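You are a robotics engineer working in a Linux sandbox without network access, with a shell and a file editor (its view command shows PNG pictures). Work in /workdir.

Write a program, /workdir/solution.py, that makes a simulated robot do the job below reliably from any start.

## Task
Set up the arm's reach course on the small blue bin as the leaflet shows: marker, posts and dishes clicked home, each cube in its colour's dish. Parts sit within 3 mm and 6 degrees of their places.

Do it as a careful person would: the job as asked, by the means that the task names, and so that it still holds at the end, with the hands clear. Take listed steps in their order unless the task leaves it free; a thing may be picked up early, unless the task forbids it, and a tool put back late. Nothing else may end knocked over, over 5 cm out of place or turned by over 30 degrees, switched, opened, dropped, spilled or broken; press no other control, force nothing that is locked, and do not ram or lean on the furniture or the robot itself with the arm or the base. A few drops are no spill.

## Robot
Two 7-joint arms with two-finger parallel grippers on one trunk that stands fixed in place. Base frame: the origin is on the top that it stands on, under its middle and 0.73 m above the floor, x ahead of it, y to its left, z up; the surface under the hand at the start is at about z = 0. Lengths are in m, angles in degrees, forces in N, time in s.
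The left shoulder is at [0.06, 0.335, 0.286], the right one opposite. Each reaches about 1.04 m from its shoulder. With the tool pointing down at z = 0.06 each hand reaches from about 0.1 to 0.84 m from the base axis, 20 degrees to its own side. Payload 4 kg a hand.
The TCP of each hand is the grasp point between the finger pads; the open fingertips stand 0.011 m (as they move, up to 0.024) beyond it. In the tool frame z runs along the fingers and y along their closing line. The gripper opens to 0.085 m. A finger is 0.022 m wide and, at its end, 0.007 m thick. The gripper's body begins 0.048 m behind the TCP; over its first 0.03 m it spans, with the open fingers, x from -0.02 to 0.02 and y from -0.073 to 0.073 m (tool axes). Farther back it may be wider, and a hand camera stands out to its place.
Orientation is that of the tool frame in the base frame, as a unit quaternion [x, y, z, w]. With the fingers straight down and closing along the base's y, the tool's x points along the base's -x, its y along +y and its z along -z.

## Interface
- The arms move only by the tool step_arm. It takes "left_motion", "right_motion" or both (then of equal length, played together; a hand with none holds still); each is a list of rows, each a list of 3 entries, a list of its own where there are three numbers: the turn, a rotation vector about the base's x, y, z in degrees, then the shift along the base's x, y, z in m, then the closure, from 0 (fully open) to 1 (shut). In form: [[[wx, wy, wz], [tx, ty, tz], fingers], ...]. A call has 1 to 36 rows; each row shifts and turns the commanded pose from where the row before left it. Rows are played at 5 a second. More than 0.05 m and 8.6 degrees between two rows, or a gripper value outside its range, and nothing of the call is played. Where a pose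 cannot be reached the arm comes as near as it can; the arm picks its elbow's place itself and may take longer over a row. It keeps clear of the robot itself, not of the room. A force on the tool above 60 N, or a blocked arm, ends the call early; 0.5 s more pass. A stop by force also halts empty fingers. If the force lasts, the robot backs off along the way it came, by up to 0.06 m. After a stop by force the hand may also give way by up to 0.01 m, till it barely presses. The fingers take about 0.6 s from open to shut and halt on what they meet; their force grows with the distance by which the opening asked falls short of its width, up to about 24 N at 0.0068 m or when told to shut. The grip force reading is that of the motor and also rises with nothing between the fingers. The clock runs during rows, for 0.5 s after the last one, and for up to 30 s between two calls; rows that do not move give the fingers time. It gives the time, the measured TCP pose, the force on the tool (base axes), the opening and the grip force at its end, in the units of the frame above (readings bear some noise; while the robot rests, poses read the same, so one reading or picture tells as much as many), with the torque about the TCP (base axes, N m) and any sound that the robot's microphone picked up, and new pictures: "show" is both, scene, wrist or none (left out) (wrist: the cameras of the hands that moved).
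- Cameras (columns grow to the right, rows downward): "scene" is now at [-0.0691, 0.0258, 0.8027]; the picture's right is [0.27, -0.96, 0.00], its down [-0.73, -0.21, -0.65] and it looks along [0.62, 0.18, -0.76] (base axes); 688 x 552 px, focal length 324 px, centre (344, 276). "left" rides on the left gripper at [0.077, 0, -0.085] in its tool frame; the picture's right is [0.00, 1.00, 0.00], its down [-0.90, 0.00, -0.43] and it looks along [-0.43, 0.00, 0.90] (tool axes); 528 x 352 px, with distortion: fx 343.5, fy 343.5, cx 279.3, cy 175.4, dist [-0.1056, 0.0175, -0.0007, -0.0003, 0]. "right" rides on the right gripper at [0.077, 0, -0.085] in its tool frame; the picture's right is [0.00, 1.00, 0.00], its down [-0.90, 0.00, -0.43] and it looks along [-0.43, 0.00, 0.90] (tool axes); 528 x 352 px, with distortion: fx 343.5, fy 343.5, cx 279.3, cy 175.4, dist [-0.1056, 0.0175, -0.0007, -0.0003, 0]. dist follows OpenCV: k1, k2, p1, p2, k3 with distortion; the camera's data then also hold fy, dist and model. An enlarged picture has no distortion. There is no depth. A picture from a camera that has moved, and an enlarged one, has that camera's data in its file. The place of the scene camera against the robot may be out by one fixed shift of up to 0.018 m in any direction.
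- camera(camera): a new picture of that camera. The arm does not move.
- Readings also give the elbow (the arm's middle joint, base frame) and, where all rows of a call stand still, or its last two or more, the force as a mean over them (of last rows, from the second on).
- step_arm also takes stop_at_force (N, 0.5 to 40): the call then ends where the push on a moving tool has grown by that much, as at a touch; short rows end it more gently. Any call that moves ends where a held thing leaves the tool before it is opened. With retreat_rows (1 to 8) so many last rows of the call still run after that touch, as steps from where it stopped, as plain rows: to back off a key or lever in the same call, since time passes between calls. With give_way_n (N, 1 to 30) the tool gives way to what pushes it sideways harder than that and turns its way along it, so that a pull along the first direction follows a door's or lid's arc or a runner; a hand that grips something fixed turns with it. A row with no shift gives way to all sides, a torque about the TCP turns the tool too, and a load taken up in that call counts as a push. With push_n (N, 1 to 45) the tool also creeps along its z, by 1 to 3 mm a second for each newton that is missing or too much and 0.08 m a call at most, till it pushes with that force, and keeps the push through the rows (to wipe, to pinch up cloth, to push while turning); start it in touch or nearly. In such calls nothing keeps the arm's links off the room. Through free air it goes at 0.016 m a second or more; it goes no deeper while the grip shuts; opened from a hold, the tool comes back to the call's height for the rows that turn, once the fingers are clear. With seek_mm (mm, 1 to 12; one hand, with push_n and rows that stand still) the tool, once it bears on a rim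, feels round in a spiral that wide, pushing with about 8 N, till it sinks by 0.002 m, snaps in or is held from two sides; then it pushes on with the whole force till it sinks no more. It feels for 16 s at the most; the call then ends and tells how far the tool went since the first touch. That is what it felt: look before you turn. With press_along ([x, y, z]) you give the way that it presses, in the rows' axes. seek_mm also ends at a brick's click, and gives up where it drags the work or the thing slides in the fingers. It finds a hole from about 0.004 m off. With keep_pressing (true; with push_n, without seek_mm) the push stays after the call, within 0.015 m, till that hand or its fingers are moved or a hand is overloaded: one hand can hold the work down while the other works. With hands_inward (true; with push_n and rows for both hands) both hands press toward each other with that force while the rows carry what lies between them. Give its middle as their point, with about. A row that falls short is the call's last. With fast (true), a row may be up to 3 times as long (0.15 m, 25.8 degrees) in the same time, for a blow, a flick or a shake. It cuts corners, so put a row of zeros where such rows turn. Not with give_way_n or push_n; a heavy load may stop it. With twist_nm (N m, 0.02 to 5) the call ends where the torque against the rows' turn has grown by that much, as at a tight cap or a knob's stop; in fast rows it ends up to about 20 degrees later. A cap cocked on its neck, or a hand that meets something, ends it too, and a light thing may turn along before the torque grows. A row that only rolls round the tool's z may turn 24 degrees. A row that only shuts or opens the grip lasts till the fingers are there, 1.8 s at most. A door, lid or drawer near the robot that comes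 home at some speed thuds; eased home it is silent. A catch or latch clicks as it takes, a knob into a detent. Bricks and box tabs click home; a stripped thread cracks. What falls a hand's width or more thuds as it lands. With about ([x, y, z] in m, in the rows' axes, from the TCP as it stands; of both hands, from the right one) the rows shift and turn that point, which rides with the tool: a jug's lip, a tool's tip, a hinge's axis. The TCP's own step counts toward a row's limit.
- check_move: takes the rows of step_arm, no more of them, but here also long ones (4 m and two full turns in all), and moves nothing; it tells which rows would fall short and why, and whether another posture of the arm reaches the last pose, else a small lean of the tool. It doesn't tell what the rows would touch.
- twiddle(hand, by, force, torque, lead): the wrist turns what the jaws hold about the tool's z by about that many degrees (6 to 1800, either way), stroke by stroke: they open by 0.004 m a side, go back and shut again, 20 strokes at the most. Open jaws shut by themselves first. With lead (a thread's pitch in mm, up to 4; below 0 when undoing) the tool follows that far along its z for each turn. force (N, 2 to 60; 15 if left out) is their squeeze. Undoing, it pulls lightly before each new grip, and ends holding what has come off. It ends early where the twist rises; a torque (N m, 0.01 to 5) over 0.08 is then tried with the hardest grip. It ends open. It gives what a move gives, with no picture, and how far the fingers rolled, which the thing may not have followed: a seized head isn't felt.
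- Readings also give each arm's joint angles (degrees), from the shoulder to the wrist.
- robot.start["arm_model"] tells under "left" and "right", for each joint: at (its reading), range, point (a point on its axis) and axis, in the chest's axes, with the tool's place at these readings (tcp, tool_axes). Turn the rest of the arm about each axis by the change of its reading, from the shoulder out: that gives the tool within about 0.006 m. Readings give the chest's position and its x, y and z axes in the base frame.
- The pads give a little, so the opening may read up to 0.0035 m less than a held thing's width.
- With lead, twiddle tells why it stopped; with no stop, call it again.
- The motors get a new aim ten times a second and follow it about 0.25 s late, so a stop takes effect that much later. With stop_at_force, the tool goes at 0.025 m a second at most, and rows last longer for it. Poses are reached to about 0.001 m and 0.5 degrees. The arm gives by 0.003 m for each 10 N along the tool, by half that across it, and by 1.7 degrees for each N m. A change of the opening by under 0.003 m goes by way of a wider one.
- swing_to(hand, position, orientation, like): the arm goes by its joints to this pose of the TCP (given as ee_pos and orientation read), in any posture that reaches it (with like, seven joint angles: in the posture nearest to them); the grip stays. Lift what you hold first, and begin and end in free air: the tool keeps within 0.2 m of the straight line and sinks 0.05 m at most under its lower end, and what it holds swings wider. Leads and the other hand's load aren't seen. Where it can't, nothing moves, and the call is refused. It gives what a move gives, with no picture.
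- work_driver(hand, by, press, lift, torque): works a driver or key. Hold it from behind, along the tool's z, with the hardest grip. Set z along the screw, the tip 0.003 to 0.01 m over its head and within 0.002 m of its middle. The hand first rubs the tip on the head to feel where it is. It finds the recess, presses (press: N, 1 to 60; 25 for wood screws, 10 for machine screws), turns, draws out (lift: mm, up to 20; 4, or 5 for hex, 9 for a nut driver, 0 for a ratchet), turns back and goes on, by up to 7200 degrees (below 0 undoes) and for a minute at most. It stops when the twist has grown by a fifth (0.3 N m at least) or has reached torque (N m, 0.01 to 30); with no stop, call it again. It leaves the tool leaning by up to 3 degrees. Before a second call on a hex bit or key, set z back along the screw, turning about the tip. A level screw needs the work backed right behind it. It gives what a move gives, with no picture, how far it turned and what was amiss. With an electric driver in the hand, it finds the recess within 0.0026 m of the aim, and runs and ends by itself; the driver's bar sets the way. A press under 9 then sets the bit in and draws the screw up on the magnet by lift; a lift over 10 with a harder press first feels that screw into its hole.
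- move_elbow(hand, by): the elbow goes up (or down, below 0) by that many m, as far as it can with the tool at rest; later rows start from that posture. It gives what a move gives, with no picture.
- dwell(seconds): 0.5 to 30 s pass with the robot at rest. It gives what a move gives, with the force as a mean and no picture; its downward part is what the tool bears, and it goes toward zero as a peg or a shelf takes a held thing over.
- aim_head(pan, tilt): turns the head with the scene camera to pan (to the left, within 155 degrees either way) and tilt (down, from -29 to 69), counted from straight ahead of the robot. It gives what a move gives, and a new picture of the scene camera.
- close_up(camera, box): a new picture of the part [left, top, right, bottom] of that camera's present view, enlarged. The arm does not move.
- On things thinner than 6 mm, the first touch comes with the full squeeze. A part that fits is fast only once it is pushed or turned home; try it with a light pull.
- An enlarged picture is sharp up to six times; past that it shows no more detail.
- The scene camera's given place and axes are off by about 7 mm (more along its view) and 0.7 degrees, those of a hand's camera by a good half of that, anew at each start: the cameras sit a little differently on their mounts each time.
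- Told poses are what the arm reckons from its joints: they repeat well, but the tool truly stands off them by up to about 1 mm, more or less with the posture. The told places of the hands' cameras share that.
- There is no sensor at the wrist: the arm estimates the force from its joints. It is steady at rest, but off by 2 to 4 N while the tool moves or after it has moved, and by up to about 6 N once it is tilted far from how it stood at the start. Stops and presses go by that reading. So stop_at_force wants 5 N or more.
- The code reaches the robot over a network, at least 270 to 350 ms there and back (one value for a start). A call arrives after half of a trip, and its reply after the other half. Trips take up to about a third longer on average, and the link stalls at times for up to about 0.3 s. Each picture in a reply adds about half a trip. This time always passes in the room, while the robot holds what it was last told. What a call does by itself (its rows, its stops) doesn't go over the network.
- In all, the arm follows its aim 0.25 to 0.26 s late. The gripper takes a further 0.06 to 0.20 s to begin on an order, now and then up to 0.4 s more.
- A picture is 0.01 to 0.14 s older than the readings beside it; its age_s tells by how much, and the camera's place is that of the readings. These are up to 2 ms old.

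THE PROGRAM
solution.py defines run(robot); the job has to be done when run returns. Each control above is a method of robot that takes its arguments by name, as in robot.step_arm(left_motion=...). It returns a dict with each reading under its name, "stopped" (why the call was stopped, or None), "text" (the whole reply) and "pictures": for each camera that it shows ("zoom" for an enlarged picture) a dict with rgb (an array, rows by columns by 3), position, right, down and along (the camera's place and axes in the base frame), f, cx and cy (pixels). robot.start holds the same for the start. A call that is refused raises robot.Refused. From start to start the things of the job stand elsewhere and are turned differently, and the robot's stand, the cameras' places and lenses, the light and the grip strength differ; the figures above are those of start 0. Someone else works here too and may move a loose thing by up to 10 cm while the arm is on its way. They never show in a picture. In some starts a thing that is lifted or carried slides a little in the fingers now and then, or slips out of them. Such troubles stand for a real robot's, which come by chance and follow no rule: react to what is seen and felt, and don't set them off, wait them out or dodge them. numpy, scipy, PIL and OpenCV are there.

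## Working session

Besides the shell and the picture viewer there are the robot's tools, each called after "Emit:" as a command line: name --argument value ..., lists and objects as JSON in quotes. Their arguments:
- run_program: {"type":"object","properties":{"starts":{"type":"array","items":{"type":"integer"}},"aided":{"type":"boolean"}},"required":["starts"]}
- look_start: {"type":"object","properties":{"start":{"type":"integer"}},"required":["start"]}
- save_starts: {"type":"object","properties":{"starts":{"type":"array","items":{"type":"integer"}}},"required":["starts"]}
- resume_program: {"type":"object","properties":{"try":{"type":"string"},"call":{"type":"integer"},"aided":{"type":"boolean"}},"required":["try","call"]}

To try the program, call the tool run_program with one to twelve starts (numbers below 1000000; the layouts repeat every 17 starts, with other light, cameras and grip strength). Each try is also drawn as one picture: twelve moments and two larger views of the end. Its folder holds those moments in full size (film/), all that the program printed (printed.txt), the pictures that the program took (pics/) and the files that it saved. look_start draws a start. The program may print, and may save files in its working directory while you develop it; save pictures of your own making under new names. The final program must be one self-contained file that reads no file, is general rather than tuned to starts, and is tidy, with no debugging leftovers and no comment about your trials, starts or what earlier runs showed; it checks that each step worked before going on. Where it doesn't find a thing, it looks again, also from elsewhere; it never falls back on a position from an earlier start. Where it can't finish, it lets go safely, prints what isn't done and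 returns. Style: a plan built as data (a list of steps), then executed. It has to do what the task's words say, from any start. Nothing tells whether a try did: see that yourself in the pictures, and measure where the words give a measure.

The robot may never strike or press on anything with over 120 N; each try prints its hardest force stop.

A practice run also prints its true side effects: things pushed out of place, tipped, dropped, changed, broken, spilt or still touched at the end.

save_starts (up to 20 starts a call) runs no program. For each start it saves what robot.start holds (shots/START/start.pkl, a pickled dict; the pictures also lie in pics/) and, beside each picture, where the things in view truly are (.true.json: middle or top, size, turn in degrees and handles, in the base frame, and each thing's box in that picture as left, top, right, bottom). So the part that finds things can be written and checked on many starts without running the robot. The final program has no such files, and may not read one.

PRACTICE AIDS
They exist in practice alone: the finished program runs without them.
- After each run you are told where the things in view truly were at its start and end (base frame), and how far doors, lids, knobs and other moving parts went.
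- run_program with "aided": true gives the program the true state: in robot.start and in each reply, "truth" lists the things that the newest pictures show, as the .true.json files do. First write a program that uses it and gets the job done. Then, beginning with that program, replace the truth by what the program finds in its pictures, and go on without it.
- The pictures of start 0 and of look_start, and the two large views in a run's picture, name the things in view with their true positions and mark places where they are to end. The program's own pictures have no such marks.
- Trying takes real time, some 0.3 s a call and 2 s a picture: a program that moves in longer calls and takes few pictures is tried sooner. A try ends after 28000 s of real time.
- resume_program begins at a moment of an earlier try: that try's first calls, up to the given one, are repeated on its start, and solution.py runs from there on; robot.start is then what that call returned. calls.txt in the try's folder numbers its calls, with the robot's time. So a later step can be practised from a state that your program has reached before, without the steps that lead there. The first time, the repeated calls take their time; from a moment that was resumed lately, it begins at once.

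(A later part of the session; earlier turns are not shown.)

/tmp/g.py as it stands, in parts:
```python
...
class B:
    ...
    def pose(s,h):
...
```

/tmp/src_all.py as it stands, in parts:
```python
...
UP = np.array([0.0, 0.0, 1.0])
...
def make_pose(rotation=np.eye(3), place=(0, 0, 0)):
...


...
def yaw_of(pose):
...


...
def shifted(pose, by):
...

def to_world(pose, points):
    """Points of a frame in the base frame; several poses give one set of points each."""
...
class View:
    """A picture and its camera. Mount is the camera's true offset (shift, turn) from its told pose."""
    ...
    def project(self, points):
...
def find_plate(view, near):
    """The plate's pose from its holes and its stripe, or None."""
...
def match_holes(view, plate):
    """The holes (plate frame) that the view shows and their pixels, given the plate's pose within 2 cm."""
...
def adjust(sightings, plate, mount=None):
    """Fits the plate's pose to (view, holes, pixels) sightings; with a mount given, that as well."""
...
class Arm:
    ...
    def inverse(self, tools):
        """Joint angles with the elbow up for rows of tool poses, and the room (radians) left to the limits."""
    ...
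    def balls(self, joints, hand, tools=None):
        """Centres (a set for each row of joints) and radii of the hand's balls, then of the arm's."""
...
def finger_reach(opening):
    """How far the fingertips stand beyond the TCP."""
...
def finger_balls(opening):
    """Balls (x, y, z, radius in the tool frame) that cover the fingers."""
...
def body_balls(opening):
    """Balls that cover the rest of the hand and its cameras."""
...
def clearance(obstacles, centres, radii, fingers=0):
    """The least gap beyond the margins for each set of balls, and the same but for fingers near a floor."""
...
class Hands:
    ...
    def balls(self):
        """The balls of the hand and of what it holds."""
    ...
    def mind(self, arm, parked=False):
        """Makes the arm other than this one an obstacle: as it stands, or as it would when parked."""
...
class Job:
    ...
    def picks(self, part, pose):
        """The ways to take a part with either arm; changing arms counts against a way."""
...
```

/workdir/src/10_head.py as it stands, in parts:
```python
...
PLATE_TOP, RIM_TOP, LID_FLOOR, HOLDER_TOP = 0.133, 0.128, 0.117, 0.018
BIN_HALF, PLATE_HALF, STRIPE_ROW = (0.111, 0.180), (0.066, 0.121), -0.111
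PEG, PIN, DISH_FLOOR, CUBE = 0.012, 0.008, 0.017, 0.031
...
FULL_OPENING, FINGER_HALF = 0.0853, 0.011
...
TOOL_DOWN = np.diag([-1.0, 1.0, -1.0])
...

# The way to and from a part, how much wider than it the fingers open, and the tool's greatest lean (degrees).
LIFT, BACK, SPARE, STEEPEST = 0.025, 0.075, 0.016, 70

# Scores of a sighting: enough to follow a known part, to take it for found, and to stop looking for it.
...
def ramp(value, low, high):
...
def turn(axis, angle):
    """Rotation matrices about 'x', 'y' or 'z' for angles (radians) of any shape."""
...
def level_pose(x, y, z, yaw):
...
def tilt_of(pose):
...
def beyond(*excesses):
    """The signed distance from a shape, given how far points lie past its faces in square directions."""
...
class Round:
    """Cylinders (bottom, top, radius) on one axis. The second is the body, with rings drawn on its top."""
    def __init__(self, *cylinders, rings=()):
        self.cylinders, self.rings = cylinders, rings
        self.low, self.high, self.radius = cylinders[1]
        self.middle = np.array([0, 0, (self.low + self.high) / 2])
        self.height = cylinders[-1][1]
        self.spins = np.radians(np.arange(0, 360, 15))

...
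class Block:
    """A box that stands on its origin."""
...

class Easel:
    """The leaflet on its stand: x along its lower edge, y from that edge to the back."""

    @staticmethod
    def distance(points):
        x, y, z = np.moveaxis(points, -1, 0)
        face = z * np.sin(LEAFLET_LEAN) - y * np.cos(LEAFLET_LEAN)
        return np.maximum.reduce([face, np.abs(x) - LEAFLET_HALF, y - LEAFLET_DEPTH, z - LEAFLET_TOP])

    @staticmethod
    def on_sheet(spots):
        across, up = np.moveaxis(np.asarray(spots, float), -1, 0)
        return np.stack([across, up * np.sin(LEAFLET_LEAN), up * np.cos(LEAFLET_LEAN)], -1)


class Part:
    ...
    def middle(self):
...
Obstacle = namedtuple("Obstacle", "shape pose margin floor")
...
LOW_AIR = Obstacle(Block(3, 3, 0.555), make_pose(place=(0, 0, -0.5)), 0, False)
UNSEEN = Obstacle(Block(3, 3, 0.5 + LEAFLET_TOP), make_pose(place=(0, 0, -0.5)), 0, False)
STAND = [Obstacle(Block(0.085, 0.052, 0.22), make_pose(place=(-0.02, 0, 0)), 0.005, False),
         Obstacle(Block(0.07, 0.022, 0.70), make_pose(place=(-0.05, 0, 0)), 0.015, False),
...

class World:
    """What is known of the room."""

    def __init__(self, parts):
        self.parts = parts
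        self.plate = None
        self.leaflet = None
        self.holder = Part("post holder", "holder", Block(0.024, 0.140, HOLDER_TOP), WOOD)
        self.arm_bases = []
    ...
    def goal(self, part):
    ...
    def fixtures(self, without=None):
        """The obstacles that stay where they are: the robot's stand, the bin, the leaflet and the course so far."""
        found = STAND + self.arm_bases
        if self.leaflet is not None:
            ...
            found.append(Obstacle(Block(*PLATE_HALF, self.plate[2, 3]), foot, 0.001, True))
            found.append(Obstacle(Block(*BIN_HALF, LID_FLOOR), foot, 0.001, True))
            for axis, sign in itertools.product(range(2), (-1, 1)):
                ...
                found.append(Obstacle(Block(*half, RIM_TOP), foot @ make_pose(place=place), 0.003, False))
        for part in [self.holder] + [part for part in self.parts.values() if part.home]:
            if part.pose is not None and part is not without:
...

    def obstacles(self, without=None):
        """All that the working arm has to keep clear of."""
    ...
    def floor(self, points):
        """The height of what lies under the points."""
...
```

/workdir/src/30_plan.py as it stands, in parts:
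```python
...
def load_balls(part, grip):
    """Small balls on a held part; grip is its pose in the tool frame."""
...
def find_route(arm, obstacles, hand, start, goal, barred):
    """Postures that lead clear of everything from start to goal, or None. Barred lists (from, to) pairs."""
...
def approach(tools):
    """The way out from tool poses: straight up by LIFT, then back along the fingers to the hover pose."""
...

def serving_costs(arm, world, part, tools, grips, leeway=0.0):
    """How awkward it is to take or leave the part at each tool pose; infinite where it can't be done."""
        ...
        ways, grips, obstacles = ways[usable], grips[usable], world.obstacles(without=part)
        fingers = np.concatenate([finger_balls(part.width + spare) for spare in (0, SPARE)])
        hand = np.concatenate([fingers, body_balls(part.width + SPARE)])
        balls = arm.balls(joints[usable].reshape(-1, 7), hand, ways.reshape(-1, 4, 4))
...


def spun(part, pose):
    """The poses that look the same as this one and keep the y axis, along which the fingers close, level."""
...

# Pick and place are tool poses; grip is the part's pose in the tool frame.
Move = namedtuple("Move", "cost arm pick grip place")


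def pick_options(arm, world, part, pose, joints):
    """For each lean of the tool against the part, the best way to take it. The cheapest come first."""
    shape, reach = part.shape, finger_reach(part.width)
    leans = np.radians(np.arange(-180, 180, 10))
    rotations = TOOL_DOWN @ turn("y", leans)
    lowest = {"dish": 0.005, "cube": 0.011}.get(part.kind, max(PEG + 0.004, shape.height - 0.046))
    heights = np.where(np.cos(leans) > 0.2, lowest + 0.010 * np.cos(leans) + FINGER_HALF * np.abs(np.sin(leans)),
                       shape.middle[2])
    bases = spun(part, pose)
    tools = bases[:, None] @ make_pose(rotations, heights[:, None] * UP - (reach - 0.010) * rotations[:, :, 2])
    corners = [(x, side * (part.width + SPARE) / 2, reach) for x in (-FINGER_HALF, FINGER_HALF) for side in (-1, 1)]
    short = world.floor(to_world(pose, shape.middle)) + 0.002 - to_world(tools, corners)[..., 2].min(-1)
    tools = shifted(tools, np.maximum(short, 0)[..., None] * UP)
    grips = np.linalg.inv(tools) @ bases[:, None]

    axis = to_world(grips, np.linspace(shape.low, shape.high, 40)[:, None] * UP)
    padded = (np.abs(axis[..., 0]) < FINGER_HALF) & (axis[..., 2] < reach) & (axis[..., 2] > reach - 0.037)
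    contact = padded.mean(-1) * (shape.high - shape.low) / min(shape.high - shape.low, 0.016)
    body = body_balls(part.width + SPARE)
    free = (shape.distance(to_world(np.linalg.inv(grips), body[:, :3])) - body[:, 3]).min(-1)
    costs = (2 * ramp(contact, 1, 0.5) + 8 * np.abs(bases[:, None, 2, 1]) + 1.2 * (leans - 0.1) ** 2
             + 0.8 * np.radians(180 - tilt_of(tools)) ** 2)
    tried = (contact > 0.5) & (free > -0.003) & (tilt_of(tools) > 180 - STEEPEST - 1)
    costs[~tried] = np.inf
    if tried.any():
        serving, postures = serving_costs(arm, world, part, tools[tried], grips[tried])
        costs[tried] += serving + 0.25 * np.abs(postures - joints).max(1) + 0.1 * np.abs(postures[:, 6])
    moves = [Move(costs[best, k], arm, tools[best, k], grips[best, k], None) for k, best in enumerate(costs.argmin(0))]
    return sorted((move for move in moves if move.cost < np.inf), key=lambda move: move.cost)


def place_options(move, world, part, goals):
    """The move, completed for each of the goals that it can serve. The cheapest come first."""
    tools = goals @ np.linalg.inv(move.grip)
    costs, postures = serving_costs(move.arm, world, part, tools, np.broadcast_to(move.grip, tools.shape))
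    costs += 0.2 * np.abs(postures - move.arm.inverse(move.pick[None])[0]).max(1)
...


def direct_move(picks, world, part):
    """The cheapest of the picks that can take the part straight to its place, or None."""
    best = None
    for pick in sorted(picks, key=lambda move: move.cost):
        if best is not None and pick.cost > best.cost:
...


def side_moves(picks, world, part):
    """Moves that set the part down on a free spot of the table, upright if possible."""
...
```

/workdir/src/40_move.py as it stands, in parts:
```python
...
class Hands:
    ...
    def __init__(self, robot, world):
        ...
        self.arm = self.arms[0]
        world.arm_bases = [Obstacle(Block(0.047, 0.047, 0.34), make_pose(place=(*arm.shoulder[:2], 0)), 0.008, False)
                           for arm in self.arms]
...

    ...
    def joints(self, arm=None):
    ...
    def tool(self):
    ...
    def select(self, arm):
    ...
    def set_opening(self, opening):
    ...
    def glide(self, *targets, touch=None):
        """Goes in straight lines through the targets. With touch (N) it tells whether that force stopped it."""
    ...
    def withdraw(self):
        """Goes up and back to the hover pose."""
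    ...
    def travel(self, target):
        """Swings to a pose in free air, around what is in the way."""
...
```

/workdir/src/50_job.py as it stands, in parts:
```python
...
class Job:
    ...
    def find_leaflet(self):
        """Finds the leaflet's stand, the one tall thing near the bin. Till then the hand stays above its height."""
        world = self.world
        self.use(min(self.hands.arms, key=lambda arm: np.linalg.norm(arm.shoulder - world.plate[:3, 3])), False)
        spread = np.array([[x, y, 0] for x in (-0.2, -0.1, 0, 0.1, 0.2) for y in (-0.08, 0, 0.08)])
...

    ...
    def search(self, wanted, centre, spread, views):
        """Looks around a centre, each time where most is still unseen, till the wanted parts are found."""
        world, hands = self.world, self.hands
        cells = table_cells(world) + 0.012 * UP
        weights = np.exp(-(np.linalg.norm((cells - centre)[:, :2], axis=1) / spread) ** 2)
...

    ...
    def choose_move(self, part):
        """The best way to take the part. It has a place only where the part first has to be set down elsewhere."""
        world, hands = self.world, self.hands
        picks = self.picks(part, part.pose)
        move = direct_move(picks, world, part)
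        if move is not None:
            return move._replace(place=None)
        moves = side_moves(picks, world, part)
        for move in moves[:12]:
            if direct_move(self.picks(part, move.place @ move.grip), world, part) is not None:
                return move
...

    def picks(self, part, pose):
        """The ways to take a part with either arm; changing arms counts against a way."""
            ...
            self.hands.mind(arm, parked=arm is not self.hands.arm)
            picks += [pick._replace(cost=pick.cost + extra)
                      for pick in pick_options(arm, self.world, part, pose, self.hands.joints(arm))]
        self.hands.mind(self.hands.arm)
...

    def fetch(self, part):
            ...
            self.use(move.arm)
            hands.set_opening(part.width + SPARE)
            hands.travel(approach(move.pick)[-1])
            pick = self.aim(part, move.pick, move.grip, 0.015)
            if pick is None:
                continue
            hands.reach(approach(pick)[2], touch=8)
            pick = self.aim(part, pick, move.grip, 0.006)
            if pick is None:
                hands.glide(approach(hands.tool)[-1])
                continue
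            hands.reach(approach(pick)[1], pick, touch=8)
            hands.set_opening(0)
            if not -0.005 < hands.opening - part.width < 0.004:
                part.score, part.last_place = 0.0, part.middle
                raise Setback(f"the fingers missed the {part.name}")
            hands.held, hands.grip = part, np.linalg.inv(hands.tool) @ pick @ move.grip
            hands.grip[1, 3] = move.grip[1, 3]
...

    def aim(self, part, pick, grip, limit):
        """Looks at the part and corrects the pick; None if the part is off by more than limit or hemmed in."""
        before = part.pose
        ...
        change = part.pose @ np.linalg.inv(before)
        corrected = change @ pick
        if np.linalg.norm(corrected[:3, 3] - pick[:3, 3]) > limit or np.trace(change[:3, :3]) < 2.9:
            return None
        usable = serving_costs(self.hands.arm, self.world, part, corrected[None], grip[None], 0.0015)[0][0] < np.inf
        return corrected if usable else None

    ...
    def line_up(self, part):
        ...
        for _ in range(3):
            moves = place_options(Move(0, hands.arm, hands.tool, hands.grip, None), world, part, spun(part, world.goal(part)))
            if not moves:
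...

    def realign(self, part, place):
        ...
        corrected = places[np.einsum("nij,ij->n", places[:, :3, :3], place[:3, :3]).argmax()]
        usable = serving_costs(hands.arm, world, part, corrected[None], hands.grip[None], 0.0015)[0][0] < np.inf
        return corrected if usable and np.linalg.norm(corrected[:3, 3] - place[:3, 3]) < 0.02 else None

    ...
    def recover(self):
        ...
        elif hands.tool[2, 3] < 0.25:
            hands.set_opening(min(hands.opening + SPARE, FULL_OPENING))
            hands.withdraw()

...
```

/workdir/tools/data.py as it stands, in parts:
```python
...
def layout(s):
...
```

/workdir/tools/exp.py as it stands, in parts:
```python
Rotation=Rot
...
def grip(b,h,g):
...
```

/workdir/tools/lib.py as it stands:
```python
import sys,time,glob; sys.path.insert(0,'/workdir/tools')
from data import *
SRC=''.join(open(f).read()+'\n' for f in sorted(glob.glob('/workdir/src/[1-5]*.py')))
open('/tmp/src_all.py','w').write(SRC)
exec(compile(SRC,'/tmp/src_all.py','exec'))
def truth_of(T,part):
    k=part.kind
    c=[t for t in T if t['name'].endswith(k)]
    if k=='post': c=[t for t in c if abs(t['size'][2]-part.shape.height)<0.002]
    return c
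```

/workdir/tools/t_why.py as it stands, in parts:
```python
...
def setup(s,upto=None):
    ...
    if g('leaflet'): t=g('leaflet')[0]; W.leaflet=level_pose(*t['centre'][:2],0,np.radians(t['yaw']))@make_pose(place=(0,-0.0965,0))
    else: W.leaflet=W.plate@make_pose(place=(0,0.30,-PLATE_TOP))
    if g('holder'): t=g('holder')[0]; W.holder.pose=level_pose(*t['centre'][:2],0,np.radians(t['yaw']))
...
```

View /workdir/view/a.png

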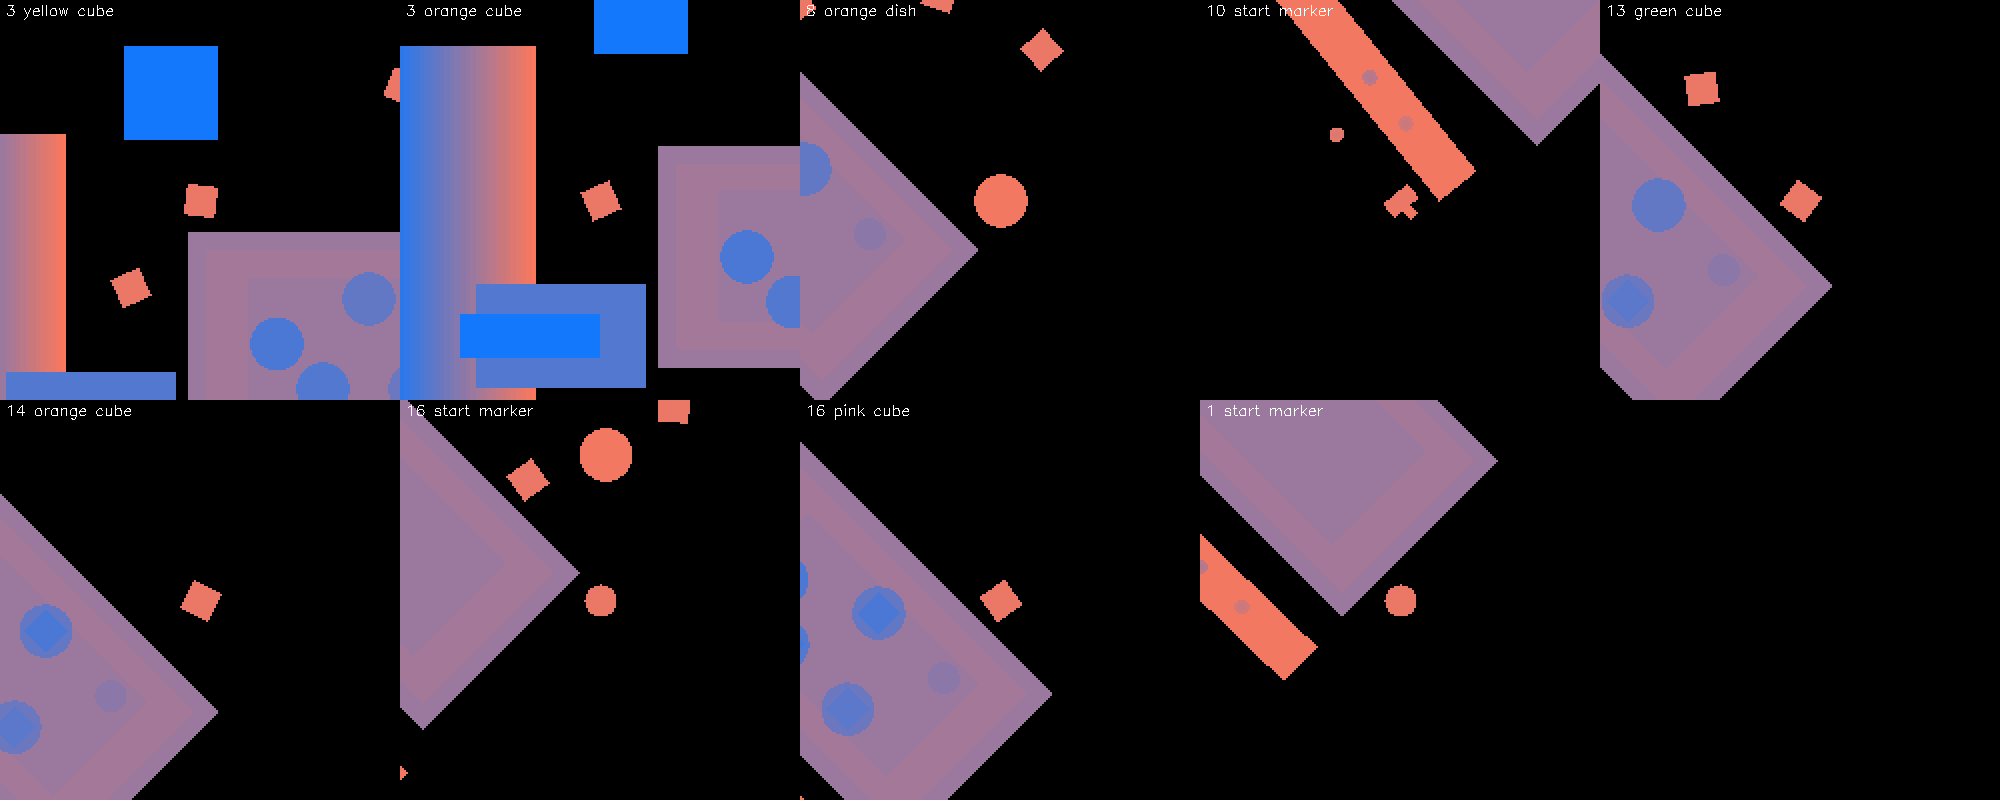

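```bash
cd /workdir; cat > /tmp/ov.py <<'E'
import sys; sys.path.insert(0,'/workdir/tools')
from lib import *
outs=[]
def rr(hx,hy,r,z):
    a=np.linspace(0,2*np.pi,80); c=np.stack([np.cos(a),np.sin(a)],1)
    return np.column_stack([np.sign(c)*(np.array([hx,hy])-r)+r*c,0*a+z])
for f in ['runs/008_start20/v1.pkl','runs/008_start22/headzoom.pkl']:
    p,T=pickle.load(open(f,'rb')); v=View(p); k=2.5 if 'v1' in f else 1.6
    im=cv2.resize(np.uint8(np.clip(p['rgb'][:,:,::-1]*1.3,0,255)),None,fx=k,fy=k,interpolation=cv2.INTER_CUBIC)
    pl=[t for t in layout(int(f.split('start')[1][:2])) if t['name']=='peg plate'][0]
    P=find_plate(v,np.array(pl['centre'])); h,px=match_holes(v,P); P,_,m=adjust([(v,h,px)],P); print(P[:3,3],np.degrees(yaw_of(P)),pl['centre'],len(h),m)
    F=shifted(P,-UP*P[2,3])
    for c,col in((rr(.111,.176,.04,.128),(0,0,255)),(rr(.095,.16,.03,0),(0,255,0))):
        cv2.polylines(im,[np.int32((v.project(to_world(F,c))+0.5)*k)],1,col,1)
    outs.append(im[:880,:1050] if 'v1' not in f else im[:880,200:1100])
cv2.imwrite('view/a.png',np.hstack(outs))
E
python3 /tmp/ov.py; cat > /tmp/ov2.py <<'E'
import sys; sys.path.insert(0,'/workdir/tools')
from lib import *
outs=[]
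for s,side in((1,'right'),(7,'left'),(4,'right'),(3,'left')):
    d=pickle.load(open(f'/workdir/shots/{s}/start.pkl','rb')); v=View(d['pictures']['scene'])
    T=make_pose(Rotation.from_quat(d[side+'_orientation']).as_matrix(),d[side+'_ee_pos'])
    u=v.project(to_world(T,[0,0,-0.09])); k=3
    M=np.array([[k,0,230-k*u[0]],[0,k,280-k*u[1]]]); im=cv2.warpAffine(np.uint8(np.clip(v.rgb[:,:,::-1]*1.5,0,255)),M,(460,560),flags=cv2.INTER_CUBIC)
    outs.append(im)
cv2.imwrite('view/b.png',np.hstack(outs))
E
python3 /tmp/ov2.py
```

```text
[0.25743179 0.07808091 0.12853013] 89.86944764628274 [0.258, 0.08, 0.125] 15 0.02850040413017041
[0.59146546 0.2278083  0.13023848] 45.180275794083364 [0.592, 0.228, 0.125] 15 0.19122953854500224
```

View /workdir/view/a.png

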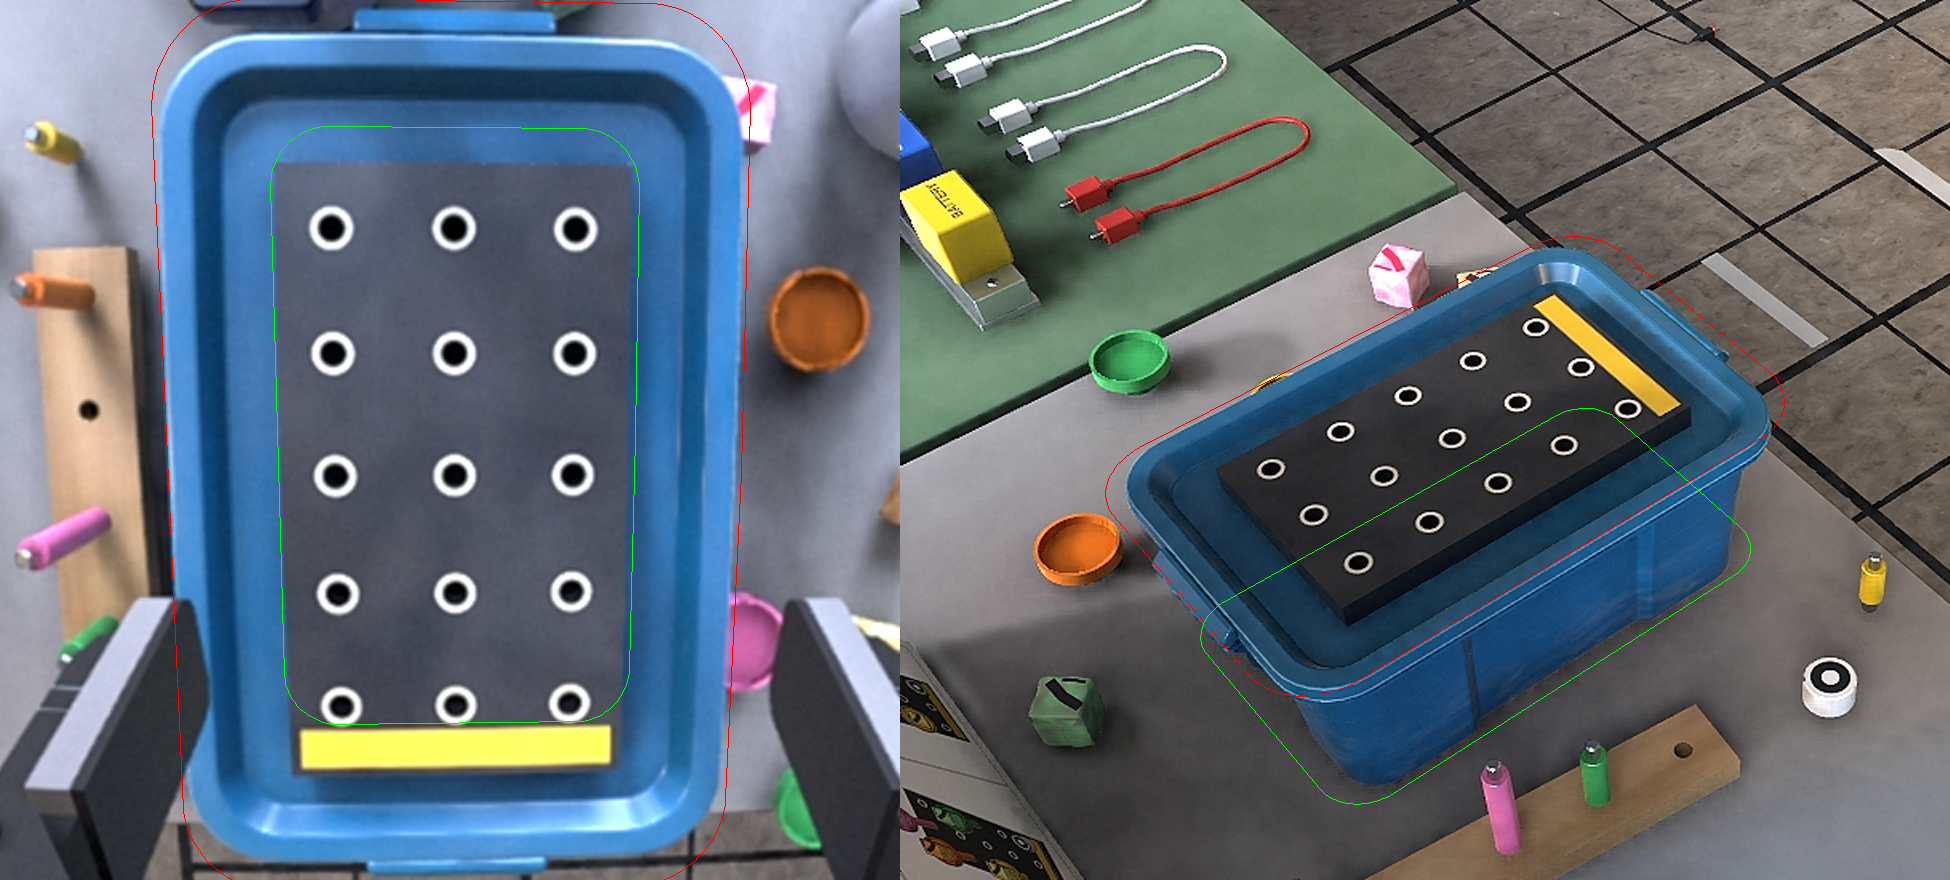

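View /workdir/view/b.png

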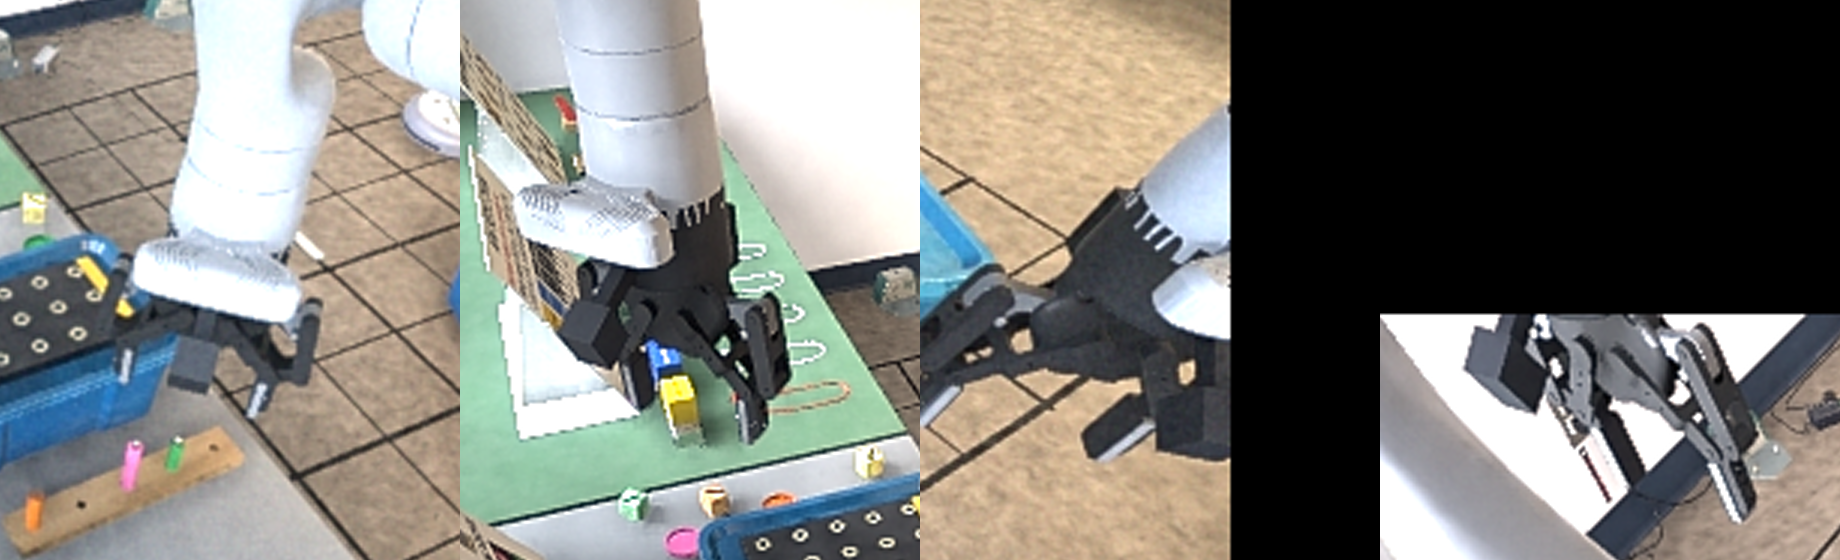

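```bash
cd /workdir; python3 - <<'E'
h=open('src/10_head.py').read()
h=h.replace("BIN_HALF, PLATE_HALF, STRIPE_ROW = (0.111, 0.180),","BIN_HALF, PLATE_HALF, STRIPE_ROW = (0.111, 0.165),")
h=h.replace('''class Easel:
''','''class Tub:
    """The bin: rounded, narrower below, with a rim round its lid and a latch at each end."""

    @staticmethod
    def distance(points):
        x, y, z = np.abs(points[..., 0]), np.abs(points[..., 1]), points[..., 2]
        outside = beyond(x - BIN_HALF[0] + 0.035, y - BIN_HALF[1] + 0.035) - 0.035
        return np.minimum.reduce([beyond(outside + 0.004 + 0.014 * ramp(z, 0.1, 0), z - LID_FLOOR),
                                  beyond(np.abs(outside + 0.01) - 0.01, np.abs(z - RIM_TOP + 0.012) - 0.012),
                                  beyond(x - 0.04, y - BIN_HALF[1] - 0.012, np.abs(z - 0.105) - 0.012)])


class Easel:
''')
a=h.index("            found.append(Obstacle(Block(*BIN_HALF, LID_FLOOR)"); b=h.index("        for part in [self.holder] +")
h=h[:a]+"            found.append(Obstacle(Tub, foot, 0.001, False))\n"+h[b:]
open('src/10_head.py','w').write(h)
E
cat > /tmp/ex.py <<'E'
import sys; sys.path.insert(0,'/workdir/tools')
from t_why import *
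for s,n in [(3,'yellow cube'),(3,'orange cube'),(8,'orange dish'),(10,'start marker'),(13,'green cube'),(14,'orange cube'),(16,'start marker'),(16,'pink cube'),(1,'start marker')]:
    J,k=setup(s,n); W=J.world; p=W.parts[n]
    print(s,n,'now:',[(q.arm.side[0],round(np.degrees(np.arctan2(q.grip[0,2],-q.grip[2,2]))),round(float(q.cost),1)) for q in J.picks(p,p.pose)[:4]])
    if s==10: continue
    G=np.array(list(itertools.product(range(0,360,5),range(-60,61,5),range(-20,21,10))),float); g=np.radians(G)
    Rm=turn('z',g[:,0]+yaw_of(p.pose))@TOOL_DOWN@turn('y',g[:,1])@turn('x',g[:,2])
    low={'dish':0.008,'cube':0.014}.get(p.kind,0.017); reach=finger_reach(p.width)
    hg=low+0.01*np.cos(g[:,1])+0.011*np.abs(np.sin(g[:,1])); hg=np.minimum(hg,p.shape.high-0.003)
    tools=make_pose(Rm,p.pose[:3,3]+hg[:,None]*UP-(reach-0.01)*Rm[:,:,2])
    for arm in J.hands.arms:
        J.hands.mind(arm,True)
        q,room=arm.inverse(tools); ok=room>0.0
        if not ok.any(): continue
        f=finger_balls(p.width+SPARE); hand=np.concatenate([f,body_balls(p.width+SPARE)])
        l,r=clearance(W.obstacles(p),*arm.balls(q[ok],hand,tools[ok]),len(f)); r=np.where(l>0,r,l); Gk=G[ok]
        off=np.abs((Gk[:,0]+45)%90-45)*(p.kind=='cube'); out='    '+arm.side
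        for nm,m in (('plain',(Gk[:,2]==0)&(off==0)),('roll10',(abs(Gk[:,2])<=10)&(off==0)),('roll20',off==0),('yaw10',(Gk[:,2]==0)&(off<=10)),('yaw20',(Gk[:,2]==0)&(off<=20)),('both10',(abs(Gk[:,2])<=10)&(off<=10)),('yaw45',Gk[:,2]==0)):
            if m.any() and (p.kind=='cube' or nm[0] in 'pr'): i=np.where(m,r,-1).argmax(); out+=' | %s %.0f %s'%(nm,r[i]*1000,Gk[i].astype(int))
        print(out)
E
OMP_NUM_THREADS=1 python3 /tmp/ex.py
```

```text
3 yellow cube now: []
    left | plain -28 [270 -25   0] | roll10 -25 [  0 -40 -10] | roll20 -9 [180 -35 -20] | yaw10 -27 [280 -30   0] | yaw20 -16 [ 20 -60   0] | both10 -6 [190 -40 -10] | yaw45 -4 [210 -40   0]
    right | plain -20 [  0 -10   0] | roll10 -13 [270   5 -10] | roll20 -4 [270  15 -20] | yaw10 -11 [170  10   0] | yaw20 -11 [165  10   0] | both10 -11 [350 -10 -10] | yaw45 -11 [165  10   0]
3 orange cube now: []
    left | plain -22 [180  10   0] | roll10 -7 [ 90  25 -10] | roll20 -7 [ 0 15 20] | yaw10 -10 [190  15   0] | yaw20 -6 [195  15   0] | both10 1 [ 80  25 -10] | yaw45 -3 [60 25  0]
    right | plain -16 [270  20   0] | roll10 -11 [270  10 -10] | roll20 -9 [180  -5  20] | yaw10 -13 [275  20   0] | yaw20 -9 [200  15   0] | both10 -10 [260  10 -10] | yaw45 -9 [200  15   0]
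8 orange dish now: [('l', 50, 3.2), ('l', 60, 3.5), ('l', 40, 3.6), ('l', -40, 3.8)]
    left | plain 19 [35 50  0] | roll10 22 [20 40 10] | roll20 22 [20 40 10]
    right | plain -37 [345 -50   0] | roll10 -31 [155  45  10] | roll20 -27 [145  45  20]
10 start marker now: []
13 green cube now: []
    left | plain -8 [270   5   0] | roll10 15 [ 90 -20 -10] | roll20 28 [ 90 -30 -20] | yaw10 -6 [280   5   0] | yaw20 2 [110 -10   0] | both10 22 [100 -25 -10] | yaw45 21 [125 -40   0]
    right | plain -52 [90 40  0] | roll10 -43 [270 -45 -10] | roll20 -43 [270 -45 -10] | yaw10 -39 [280 -45   0] | yaw20 -39 [280 -45   0] | both10 -39 [280 -45   0] | yaw45 -39 [280 -45   0]
14 orange cube now: []
    left | plain 6 [0 0 0] | roll10 38 [  0 -20 -10] | roll20 38 [  0 -20 -10] | yaw10 18 [10 -5  0] | yaw20 31 [ 20 -15   0] | both10 41 [ 10 -25 -10] | yaw45 36 [ 25 -25   0]
    right | plain -51 [ 0 50  0] | roll10 -51 [ 0 50  0] | roll20 -51 [ 0 50  0] | yaw10 -51 [ 0 50  0] | yaw20 -51 [ 0 50  0] | both10 -51 [ 0 50  0] | yaw45 -50 [325  45   0]
16 start marker now: [('l', 0, 1.8), ('l', 50, 5.8), ('l', -50, 6.1), ('r', 50, 7.3)]
    left | plain 17 [215  -5   0] | roll10 21 [210   0  10] | roll20 32 [135 -30  20]
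    right | plain 26 [280  55   0] | roll10 27 [290  55 -10] | roll20 27 [290  55 -10]
16 pink cube now: []
    left | plain 12 [ 90 -20   0] | roll10 27 [ 90 -30 -10] | roll20 29 [ 90 -35 -20] | yaw10 21 [100 -25   0] | yaw20 25 [110 -30   0] | both10 30 [ 95 -30 -10] | yaw45 25 [110 -30   0]
    right | plain -45 [90 35  0] | roll10 -45 [90 35  0] | roll20 -45 [90 35  0] | yaw10 -45 [90 35  0] | yaw20 -44 [110  35   0] | both10 -45 [100  35  10] | yaw45 -44 [305 -40   0]
1 start marker now: [('r', 20, 4.5), ('r', 30, 4.7), ('r', -20, 4.8), ('r', 40, 4.9)]
    left | plain 13 [300  60   0] | roll10 20 [155 -25  10] | roll20 26 [155 -40  20]
    right | plain 34 [170 -30   0] | roll10 38 [185 -30  10] | roll20 38 [185 -30  10]
```

```bash
cd /workdir; python3 - <<'E'
h=open('src/10_head.py').read()
a=h.index('STAND = ['); b=h.index('class World')
h=h[:a]+'''STAND = [Obstacle(Block(0.095, 0.035, 0.125), make_pose(place=(-0.03, 0, 0)), 0.005, False),
         Obstacle(Block(0.055, 0.055, 0.07), np.eye(4), 0.003, False),
         Obstacle(Block(0.03, 0.018, 0.68), make_pose(turn("y", -0.19), (0, 0, 0.1)), 0.010, False),
         Obstacle(Block(0.09, 0.09, 0.22), make_pose(place=(-0.10, 0, 0.70)), 0.015, False)]


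'''+h[b:]
h=h.replace('''# The way to and from a part, how much wider than it the fingers open, and the tool's greatest lean (degrees).
LIFT, BACK, SPARE, STEEPEST = 0.025, 0.075, 0.016, 70
''','''# The way to and from a part, how far the fingers open to let it go, and the tool's greatest lean (degrees).
LIFT, BACK, LET_GO, STEEPEST = 0.025, 0.075, 0.011, 70

# Ways to grip: how much wider than the part the fingers open, how much higher than usual they take it, and
# by how many degrees they are turned and rolled against it. A skew grip only serves to fetch a part out of a corner.
Style = namedtuple("Style", "spare higher twist roll")
SQUARE_STYLES = [Style(0.016, 0, 0, 0), Style(0.009, 0.004, 0, 0)]
SKEW_STYLES = [Style(0.020, 0.003, twist, roll) for twist in (0, -10, 10, -20, 20) for roll in (0, -10, 10, -20, 20)][1:]
''')
h=h.replace('''        self.low, self.high, self.radius = cylinders[1]''','''        self.low, self.high, self.radius = cylinders[min(1, len(cylinders) - 1)]''')
open('src/10_head.py','w').write(h)
m=open('src/40_move.py').read()
m=m.replace('Obstacle(Block(0.047, 0.047, 0.34), make_pose(place=(*arm.shoulder[:2], 0)), 0.008, False)','Obstacle(Round((0, 0.34, 0.05)), make_pose(place=(*arm.shoulder[:2], 0)), 0.008, False)')
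open('src/40_move.py','w').write(m)
p=open('src/30_plan.py').read()
p=p.replace('def serving_costs(arm, world, part, tools, grips, leeway=0.0):','def serving_costs(arm, world, part, tools, grips, spare, leeway=0.0):')
p=p.replace('''np.concatenate([finger_balls(part.width + spare) for spare in (0, SPARE)])
        hand = np.concatenate([fingers, body_balls(part.width + SPARE)])''','''np.concatenate([finger_balls(part.width), finger_balls(part.width + spare)])
        hand = np.concatenate([fingers, body_balls(part.width + spare)])''')
a=p.index('# Pick and place are tool poses'); b=p.index('def place_options')
p=p[:a]+'''# Pick and place are tool poses; grip is the part's pose in the tool frame.
Move = namedtuple("Move", "cost arm pick grip spare place")


def pick_options(arm, world, part, pose, joints, style):
    """For each lean of the tool against the part, the best way to take it in a style."""
    shape, reach, opening = part.shape, finger_reach(part.width), part.width + style.spare
    leans = np.radians(np.arange(-180, 180, 10))
    rotations = turn("z", np.radians(style.twist)) @ TOOL_DOWN @ turn("y", leans) @ turn("x", np.radians(style.roll))
    lowest = {"dish": 0.005, "cube": 0.011}.get(part.kind, max(PEG + 0.004, shape.height - 0.046))
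    heights = np.where(np.cos(leans) > 0.2, lowest + 0.010 * np.cos(leans) + FINGER_HALF * np.abs(np.sin(leans)),
                       shape.middle[2])
    bases = spun(part, pose)
    tools = bases[:, None] @ make_pose(rotations, heights[:, None] * UP - (reach - 0.010) * rotations[:, :, 2])
    corners = [(x, side * opening / 2, reach) for x in (-FINGER_HALF, FINGER_HALF) for side in (-1, 1)]
    short = world.floor(to_world(pose, shape.middle)) + 0.002 - to_world(tools, corners)[..., 2].min(-1)
    tools = shifted(tools, np.maximum(short, style.higher)[..., None] * UP)
    grips = np.linalg.inv(tools) @ bases[:, None]

    axis = to_world(grips, np.linspace(shape.low, shape.high, 40)[:, None] * UP)
    padded = (np.abs(axis[..., 0]) < FINGER_HALF) & (axis[..., 2] < reach) & (axis[..., 2] > reach - 0.037)
    contact = padded.mean(-1) * (shape.high - shape.low) / min(shape.high - shape.low, 0.016)
    hand = np.concatenate([finger_balls(opening) + (0, 0, 0, 0.005), body_balls(opening)])
    free = (shape.distance(to_world(np.linalg.inv(grips), hand[:, :3])) - hand[:, 3]).min(-1)
    costs = (2 * ramp(contact, 1, 0.5) + 8 * np.abs(bases[:, None, 2, 1]) + 1.2 * (leans - 0.1) ** 2
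             + 0.8 * np.radians(180 - tilt_of(tools)) ** 2 + 200 * style.higher + 0.06 * np.hypot(style.twist, style.roll))
    tried = (contact > 0.5) & (free > -0.003) & (tilt_of(tools) > 179 - STEEPEST)
    costs[~tried] = np.inf
    if tried.any():
        serving, postures = serving_costs(arm, world, part, tools[tried], grips[tried], style.spare)
        costs[tried] += serving + 0.25 * np.abs(postures - joints).max(1) + 0.1 * np.abs(postures[:, 6])
    return [Move(costs[best, k], arm, tools[best, k], grips[best, k], style.spare, None)
            for k, best in enumerate(costs.argmin(0)) if costs[best, k] < np.inf]


'''+p[b:]
p=p.replace('np.broadcast_to(move.grip, tools.shape))','np.broadcast_to(move.grip, tools.shape), LET_GO)')
p=p.replace('for pick in sorted(picks, key=lambda move: move.cost):','for pick in picks:')
open('src/30_plan.py','w').write(p)
j=open('src/50_job.py').read()
j=j.replace('''        picks = self.picks(part, part.pose)
        move = direct_move(picks, world, part)
        if move is not None:
            return move._replace(place=None)
        moves = side_moves(picks, world, part)
        for move in moves[:12]:
            if direct_move(self.picks(part, move.place @ move.grip), world, part) is not None:''','''        move = direct_move(self.picks(part, part.pose, SQUARE_STYLES), world, part)
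        if move is not None:
            return move._replace(place=None)
        styles = [style for style in SQUARE_STYLES + SKEW_STYLES if part.kind == "cube" or style.twist == 0]
        moves = side_moves(self.picks(part, part.pose, styles), world, part)
        for move in moves[:12]:
            if direct_move(self.picks(part, move.place @ move.grip, SQUARE_STYLES[:1]), world, part) is not None:''')
j=j.replace('        world, hands = self.world, self.hands\n        move = direct','        world = self.world\n        move = direct')
j=j.replace('def picks(self, part, pose):','def picks(self, part, pose, styles):')
j=j.replace('''            picks += [pick._replace(cost=pick.cost + extra)
                      for pick in pick_options(arm, self.world, part, pose, self.hands.joints(arm))]''','''            picks += [pick._replace(cost=pick.cost + extra) for style in styles
                      for pick in pick_options(arm, self.world, part, pose, self.hands.joints(arm), style)]''')
j=j.replace('''            hands.set_opening(part.width + SPARE)
            hands.travel(approach(move.pick)[-1])
            pick = self.aim(part, move.pick, move.grip, 0.015)
            if pick is None:
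                continue
            hands.reach(approach(pick)[2], touch=8)
            pick = self.aim(part, pick, move.grip, 0.006)
            if pick is None:
                hands.glide(approach(hands.tool)[-1])
                continue
            hands.reach(approach(pick)[1], pick, touch=8)
            hands.set_opening(0)
            if not -0.005 < hands.opening - part.width < 0.004:''','''            hands.set_opening(part.width + move.spare)
            hands.travel(approach(move.pick)[-1])
            move = self.aim(part, move, 0.015)
            if move is None:
                continue
            hands.reach(approach(move.pick)[2], touch=8)
            move = self.aim(part, move, 0.006)
            if move is None:
                hands.glide(shifted(hands.tool, -BACK * hands.tool[:3, 2]))
                continue
            hands.reach(move.pick, touch=8)
            hands.set_opening(0)
            if not -0.005 < hands.opening - part.width < (0.004 if move.place is None else 0.014):''')
j=j.replace('np.linalg.inv(hands.tool) @ pick @ move.grip','np.linalg.inv(hands.tool) @ move.pick @ move.grip')
j=j.replace('def aim(self, part, pick, grip, limit):','def aim(self, part, move, limit):').replace('corrects the pick; None if','corrects the move; None if')
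j=j.replace('''        corrected = change @ pick
        if np.linalg.norm(corrected[:3, 3] - pick[:3, 3]) > limit or np.trace(change[:3, :3]) < 2.9:
            return None
        usable = serving_costs(self.hands.arm, self.world, part, corrected[None], grip[None], 0.0015)[0][0] < np.inf
        return corrected if usable else None''','''        pick = change @ move.pick
        if np.linalg.norm(pick[:3, 3] - move.pick[:3, 3]) > limit or np.trace(change[:3, :3]) < 2.9:
            return None
        cost = serving_costs(move.arm, self.world, part, pick[None], move.grip[None], move.spare, 0.0015)[0][0]
        return move._replace(pick=pick) if cost < np.inf else None''')
j=j.replace('''        hands.set_opening(part.width + SPARE)
        hands.withdraw()''','''        hands.set_opening(max(part.width, hands.opening) + LET_GO)
        hands.withdraw()''')
j=j.replace('Move(0, hands.arm, hands.tool, hands.grip, None)','Move(0, hands.arm, hands.tool, hands.grip, LET_GO, None)')
j=j.replace('hands.grip[None], 0.0015)','hands.grip[None], LET_GO, 0.0015)').replace('min(hands.opening + SPARE, FULL_OPENING)','hands.opening + LET_GO')
open('src/50_job.py','w').write(j)
E
cat > tools/t_plan.py <<'E'
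import sys; sys.path.insert(0,'/workdir/tools')
from t_why import *
for s in map(int,sys.argv[1:]):
    J,k=setup(s); W=J.world; H=J.hands; out='%d:'%s; t0=time.time()
    W.table_spots += [*to_world(W.plate, [(x * 0.08, y * 0.14, 0) for x in (-1, 1) for y in (-1, 1)]), *(arm.shoulder for arm in H.arms)]
    for p in W.parts.values():
        if p.pose is not None:
          try:
            m=J.choose_move(p)
            if m.arm is not H.arm:
                H.state={**H.state,H.arm.side+'_joint angles':np.degrees(H.arm.inverse(H.arm.parking[None])[0][0])}; H.select(m.arm); m.arm.mount=np.zeros(6)
            a=np.degrees(np.arctan2(m.grip[0,2],-m.grip[2,2]))
            o=' %s%s a%d c%.1f%s'%(''.join(w[:1] for w in p.name.split()),'' if m.arm.side=='left' else '(R)',round(a),m.cost,' SIDE%s'%m.place[:2,3].round(2) if m.place is not None else '')
            hand=np.concatenate([finger_balls(p.width+m.spare),body_balls(p.width+m.spare)])
            q1=m.arm.inverse(approach(m.pick)[-1:])[0][0]
            r1=find_route(m.arm,W.obstacles()+[LOW_AIR],hand,H.joints(),q1,[])
            pl_=[m] if m.place is not None else place_options(m,W,p,spun(p,W.goal(p)))
            q2=m.arm.inverse(approach(pl_[0].place)[-1:])[0][0]
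            r2=find_route(m.arm,W.obstacles(p)+[LOW_AIR],np.concatenate([hand,load_balls(p,m.grip)]),q1,q2,[])
            o+=' r%s%s'%tuple('X' if x is None else len(x)-1 for x in(r1,r2))
            H.state={**H.state,m.arm.side+'_joint angles':np.degrees(q2)}
            if m.cost>2.5 or 'X' in o or 'R' in o or m.spare!=0.016: out+=o+' sp%d |'%(m.spare*1000)
          except Setback as e: out+=' !!'+str(e)
        p.pose=W.goal(p); p.home=True
    print(out,'%.0fs'%(time.time()-t0),flush=True)
E
python3 - <<'E'
import sys; sys.path.insert(0,'/workdir/tools')
from lib import *
for s in (20,19,24,25):
    p,T=pickle.load(open(f'/workdir/runs/008_start{s}/v4.pkl','rb')); L,sc=find_leaflet(View(p)); print(s%17,L[:2,3].round(3),np.degrees(yaw_of(L)).round(),sc)
t=open('/workdir/tools/t_why.py').read()
t=t.replace("    else: W.leaflet=","    elif s==3: W.leaflet=level_pose(-0.11,0.10,0,np.radians(90))\n    else: W.leaflet=").replace('J.picks(p,p.pose)','J.picks(p,p.pose,SQUARE_STYLES)')
open('/workdir/tools/t_why.py','w').write(t)
E
export OMP_NUM_THREADS=1; (python3 tools/t_plan.py 0 1 2 3 4 5 6 7 8 > /tmp/a.txt 2>&1 &  python3 tools/t_plan.py 9 10 11 12 13 14 15 16 > /tmp/b.txt 2>&1; wait); cat /tmp/a.txt /tmp/b.txt
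```

```text
3 [-0.105  0.045] 90.0 1.4709213
2 [0.392 0.507] 37.0 2.5717123
7 [0.335 0.557] 59.0 2.5724707
8 [0.437 0.545] 54.0 2.5047698
0: 5s
1: sm(R) a30 c4.8 r12 sp16 | yp(R) a20 c0.8 r22 sp16 | gp(R) a-30 c1.3 r22 sp16 | op(R) a20 c0.7 r22 sp16 | pp(R) a20 c0.8 r12 sp16 | yd a-20 c2.9 r12 sp16 | 5s
2: 6s
3: yc a-42 c7.0 SIDE[ 0.06 -0.16] r3X sp20 | oc a-30 c3.9 SIDE[ 0.22 -0.13] r3X sp20 | 24s
4: 6s
5: 6s
6: 6s
7: sm a-30 c2.5 r12 sp16 | 5s
8: od a50 c3.3 r22 sp16 | 5s
9: 6s
10: sm a81 c5.3 SIDE[ 0.3  -0.08] r11 sp20 | 7s
11: sm a-40 c2.5 r22 sp16 | 6s
12: 6s
13: gc a-32 c3.2 SIDE[0.8 0.4] r21 sp20 | 7s
14: sm a60 c4.4 r12 sp16 | yp a70 c3.0 r22 sp16 | oc a-10 c1.9 SIDE[0.74 0.38] r11 sp20 | 6s
15: 6s
16: pc a-20 c2.7 SIDE[0.67 0.45] r11 sp20 | 7s
```

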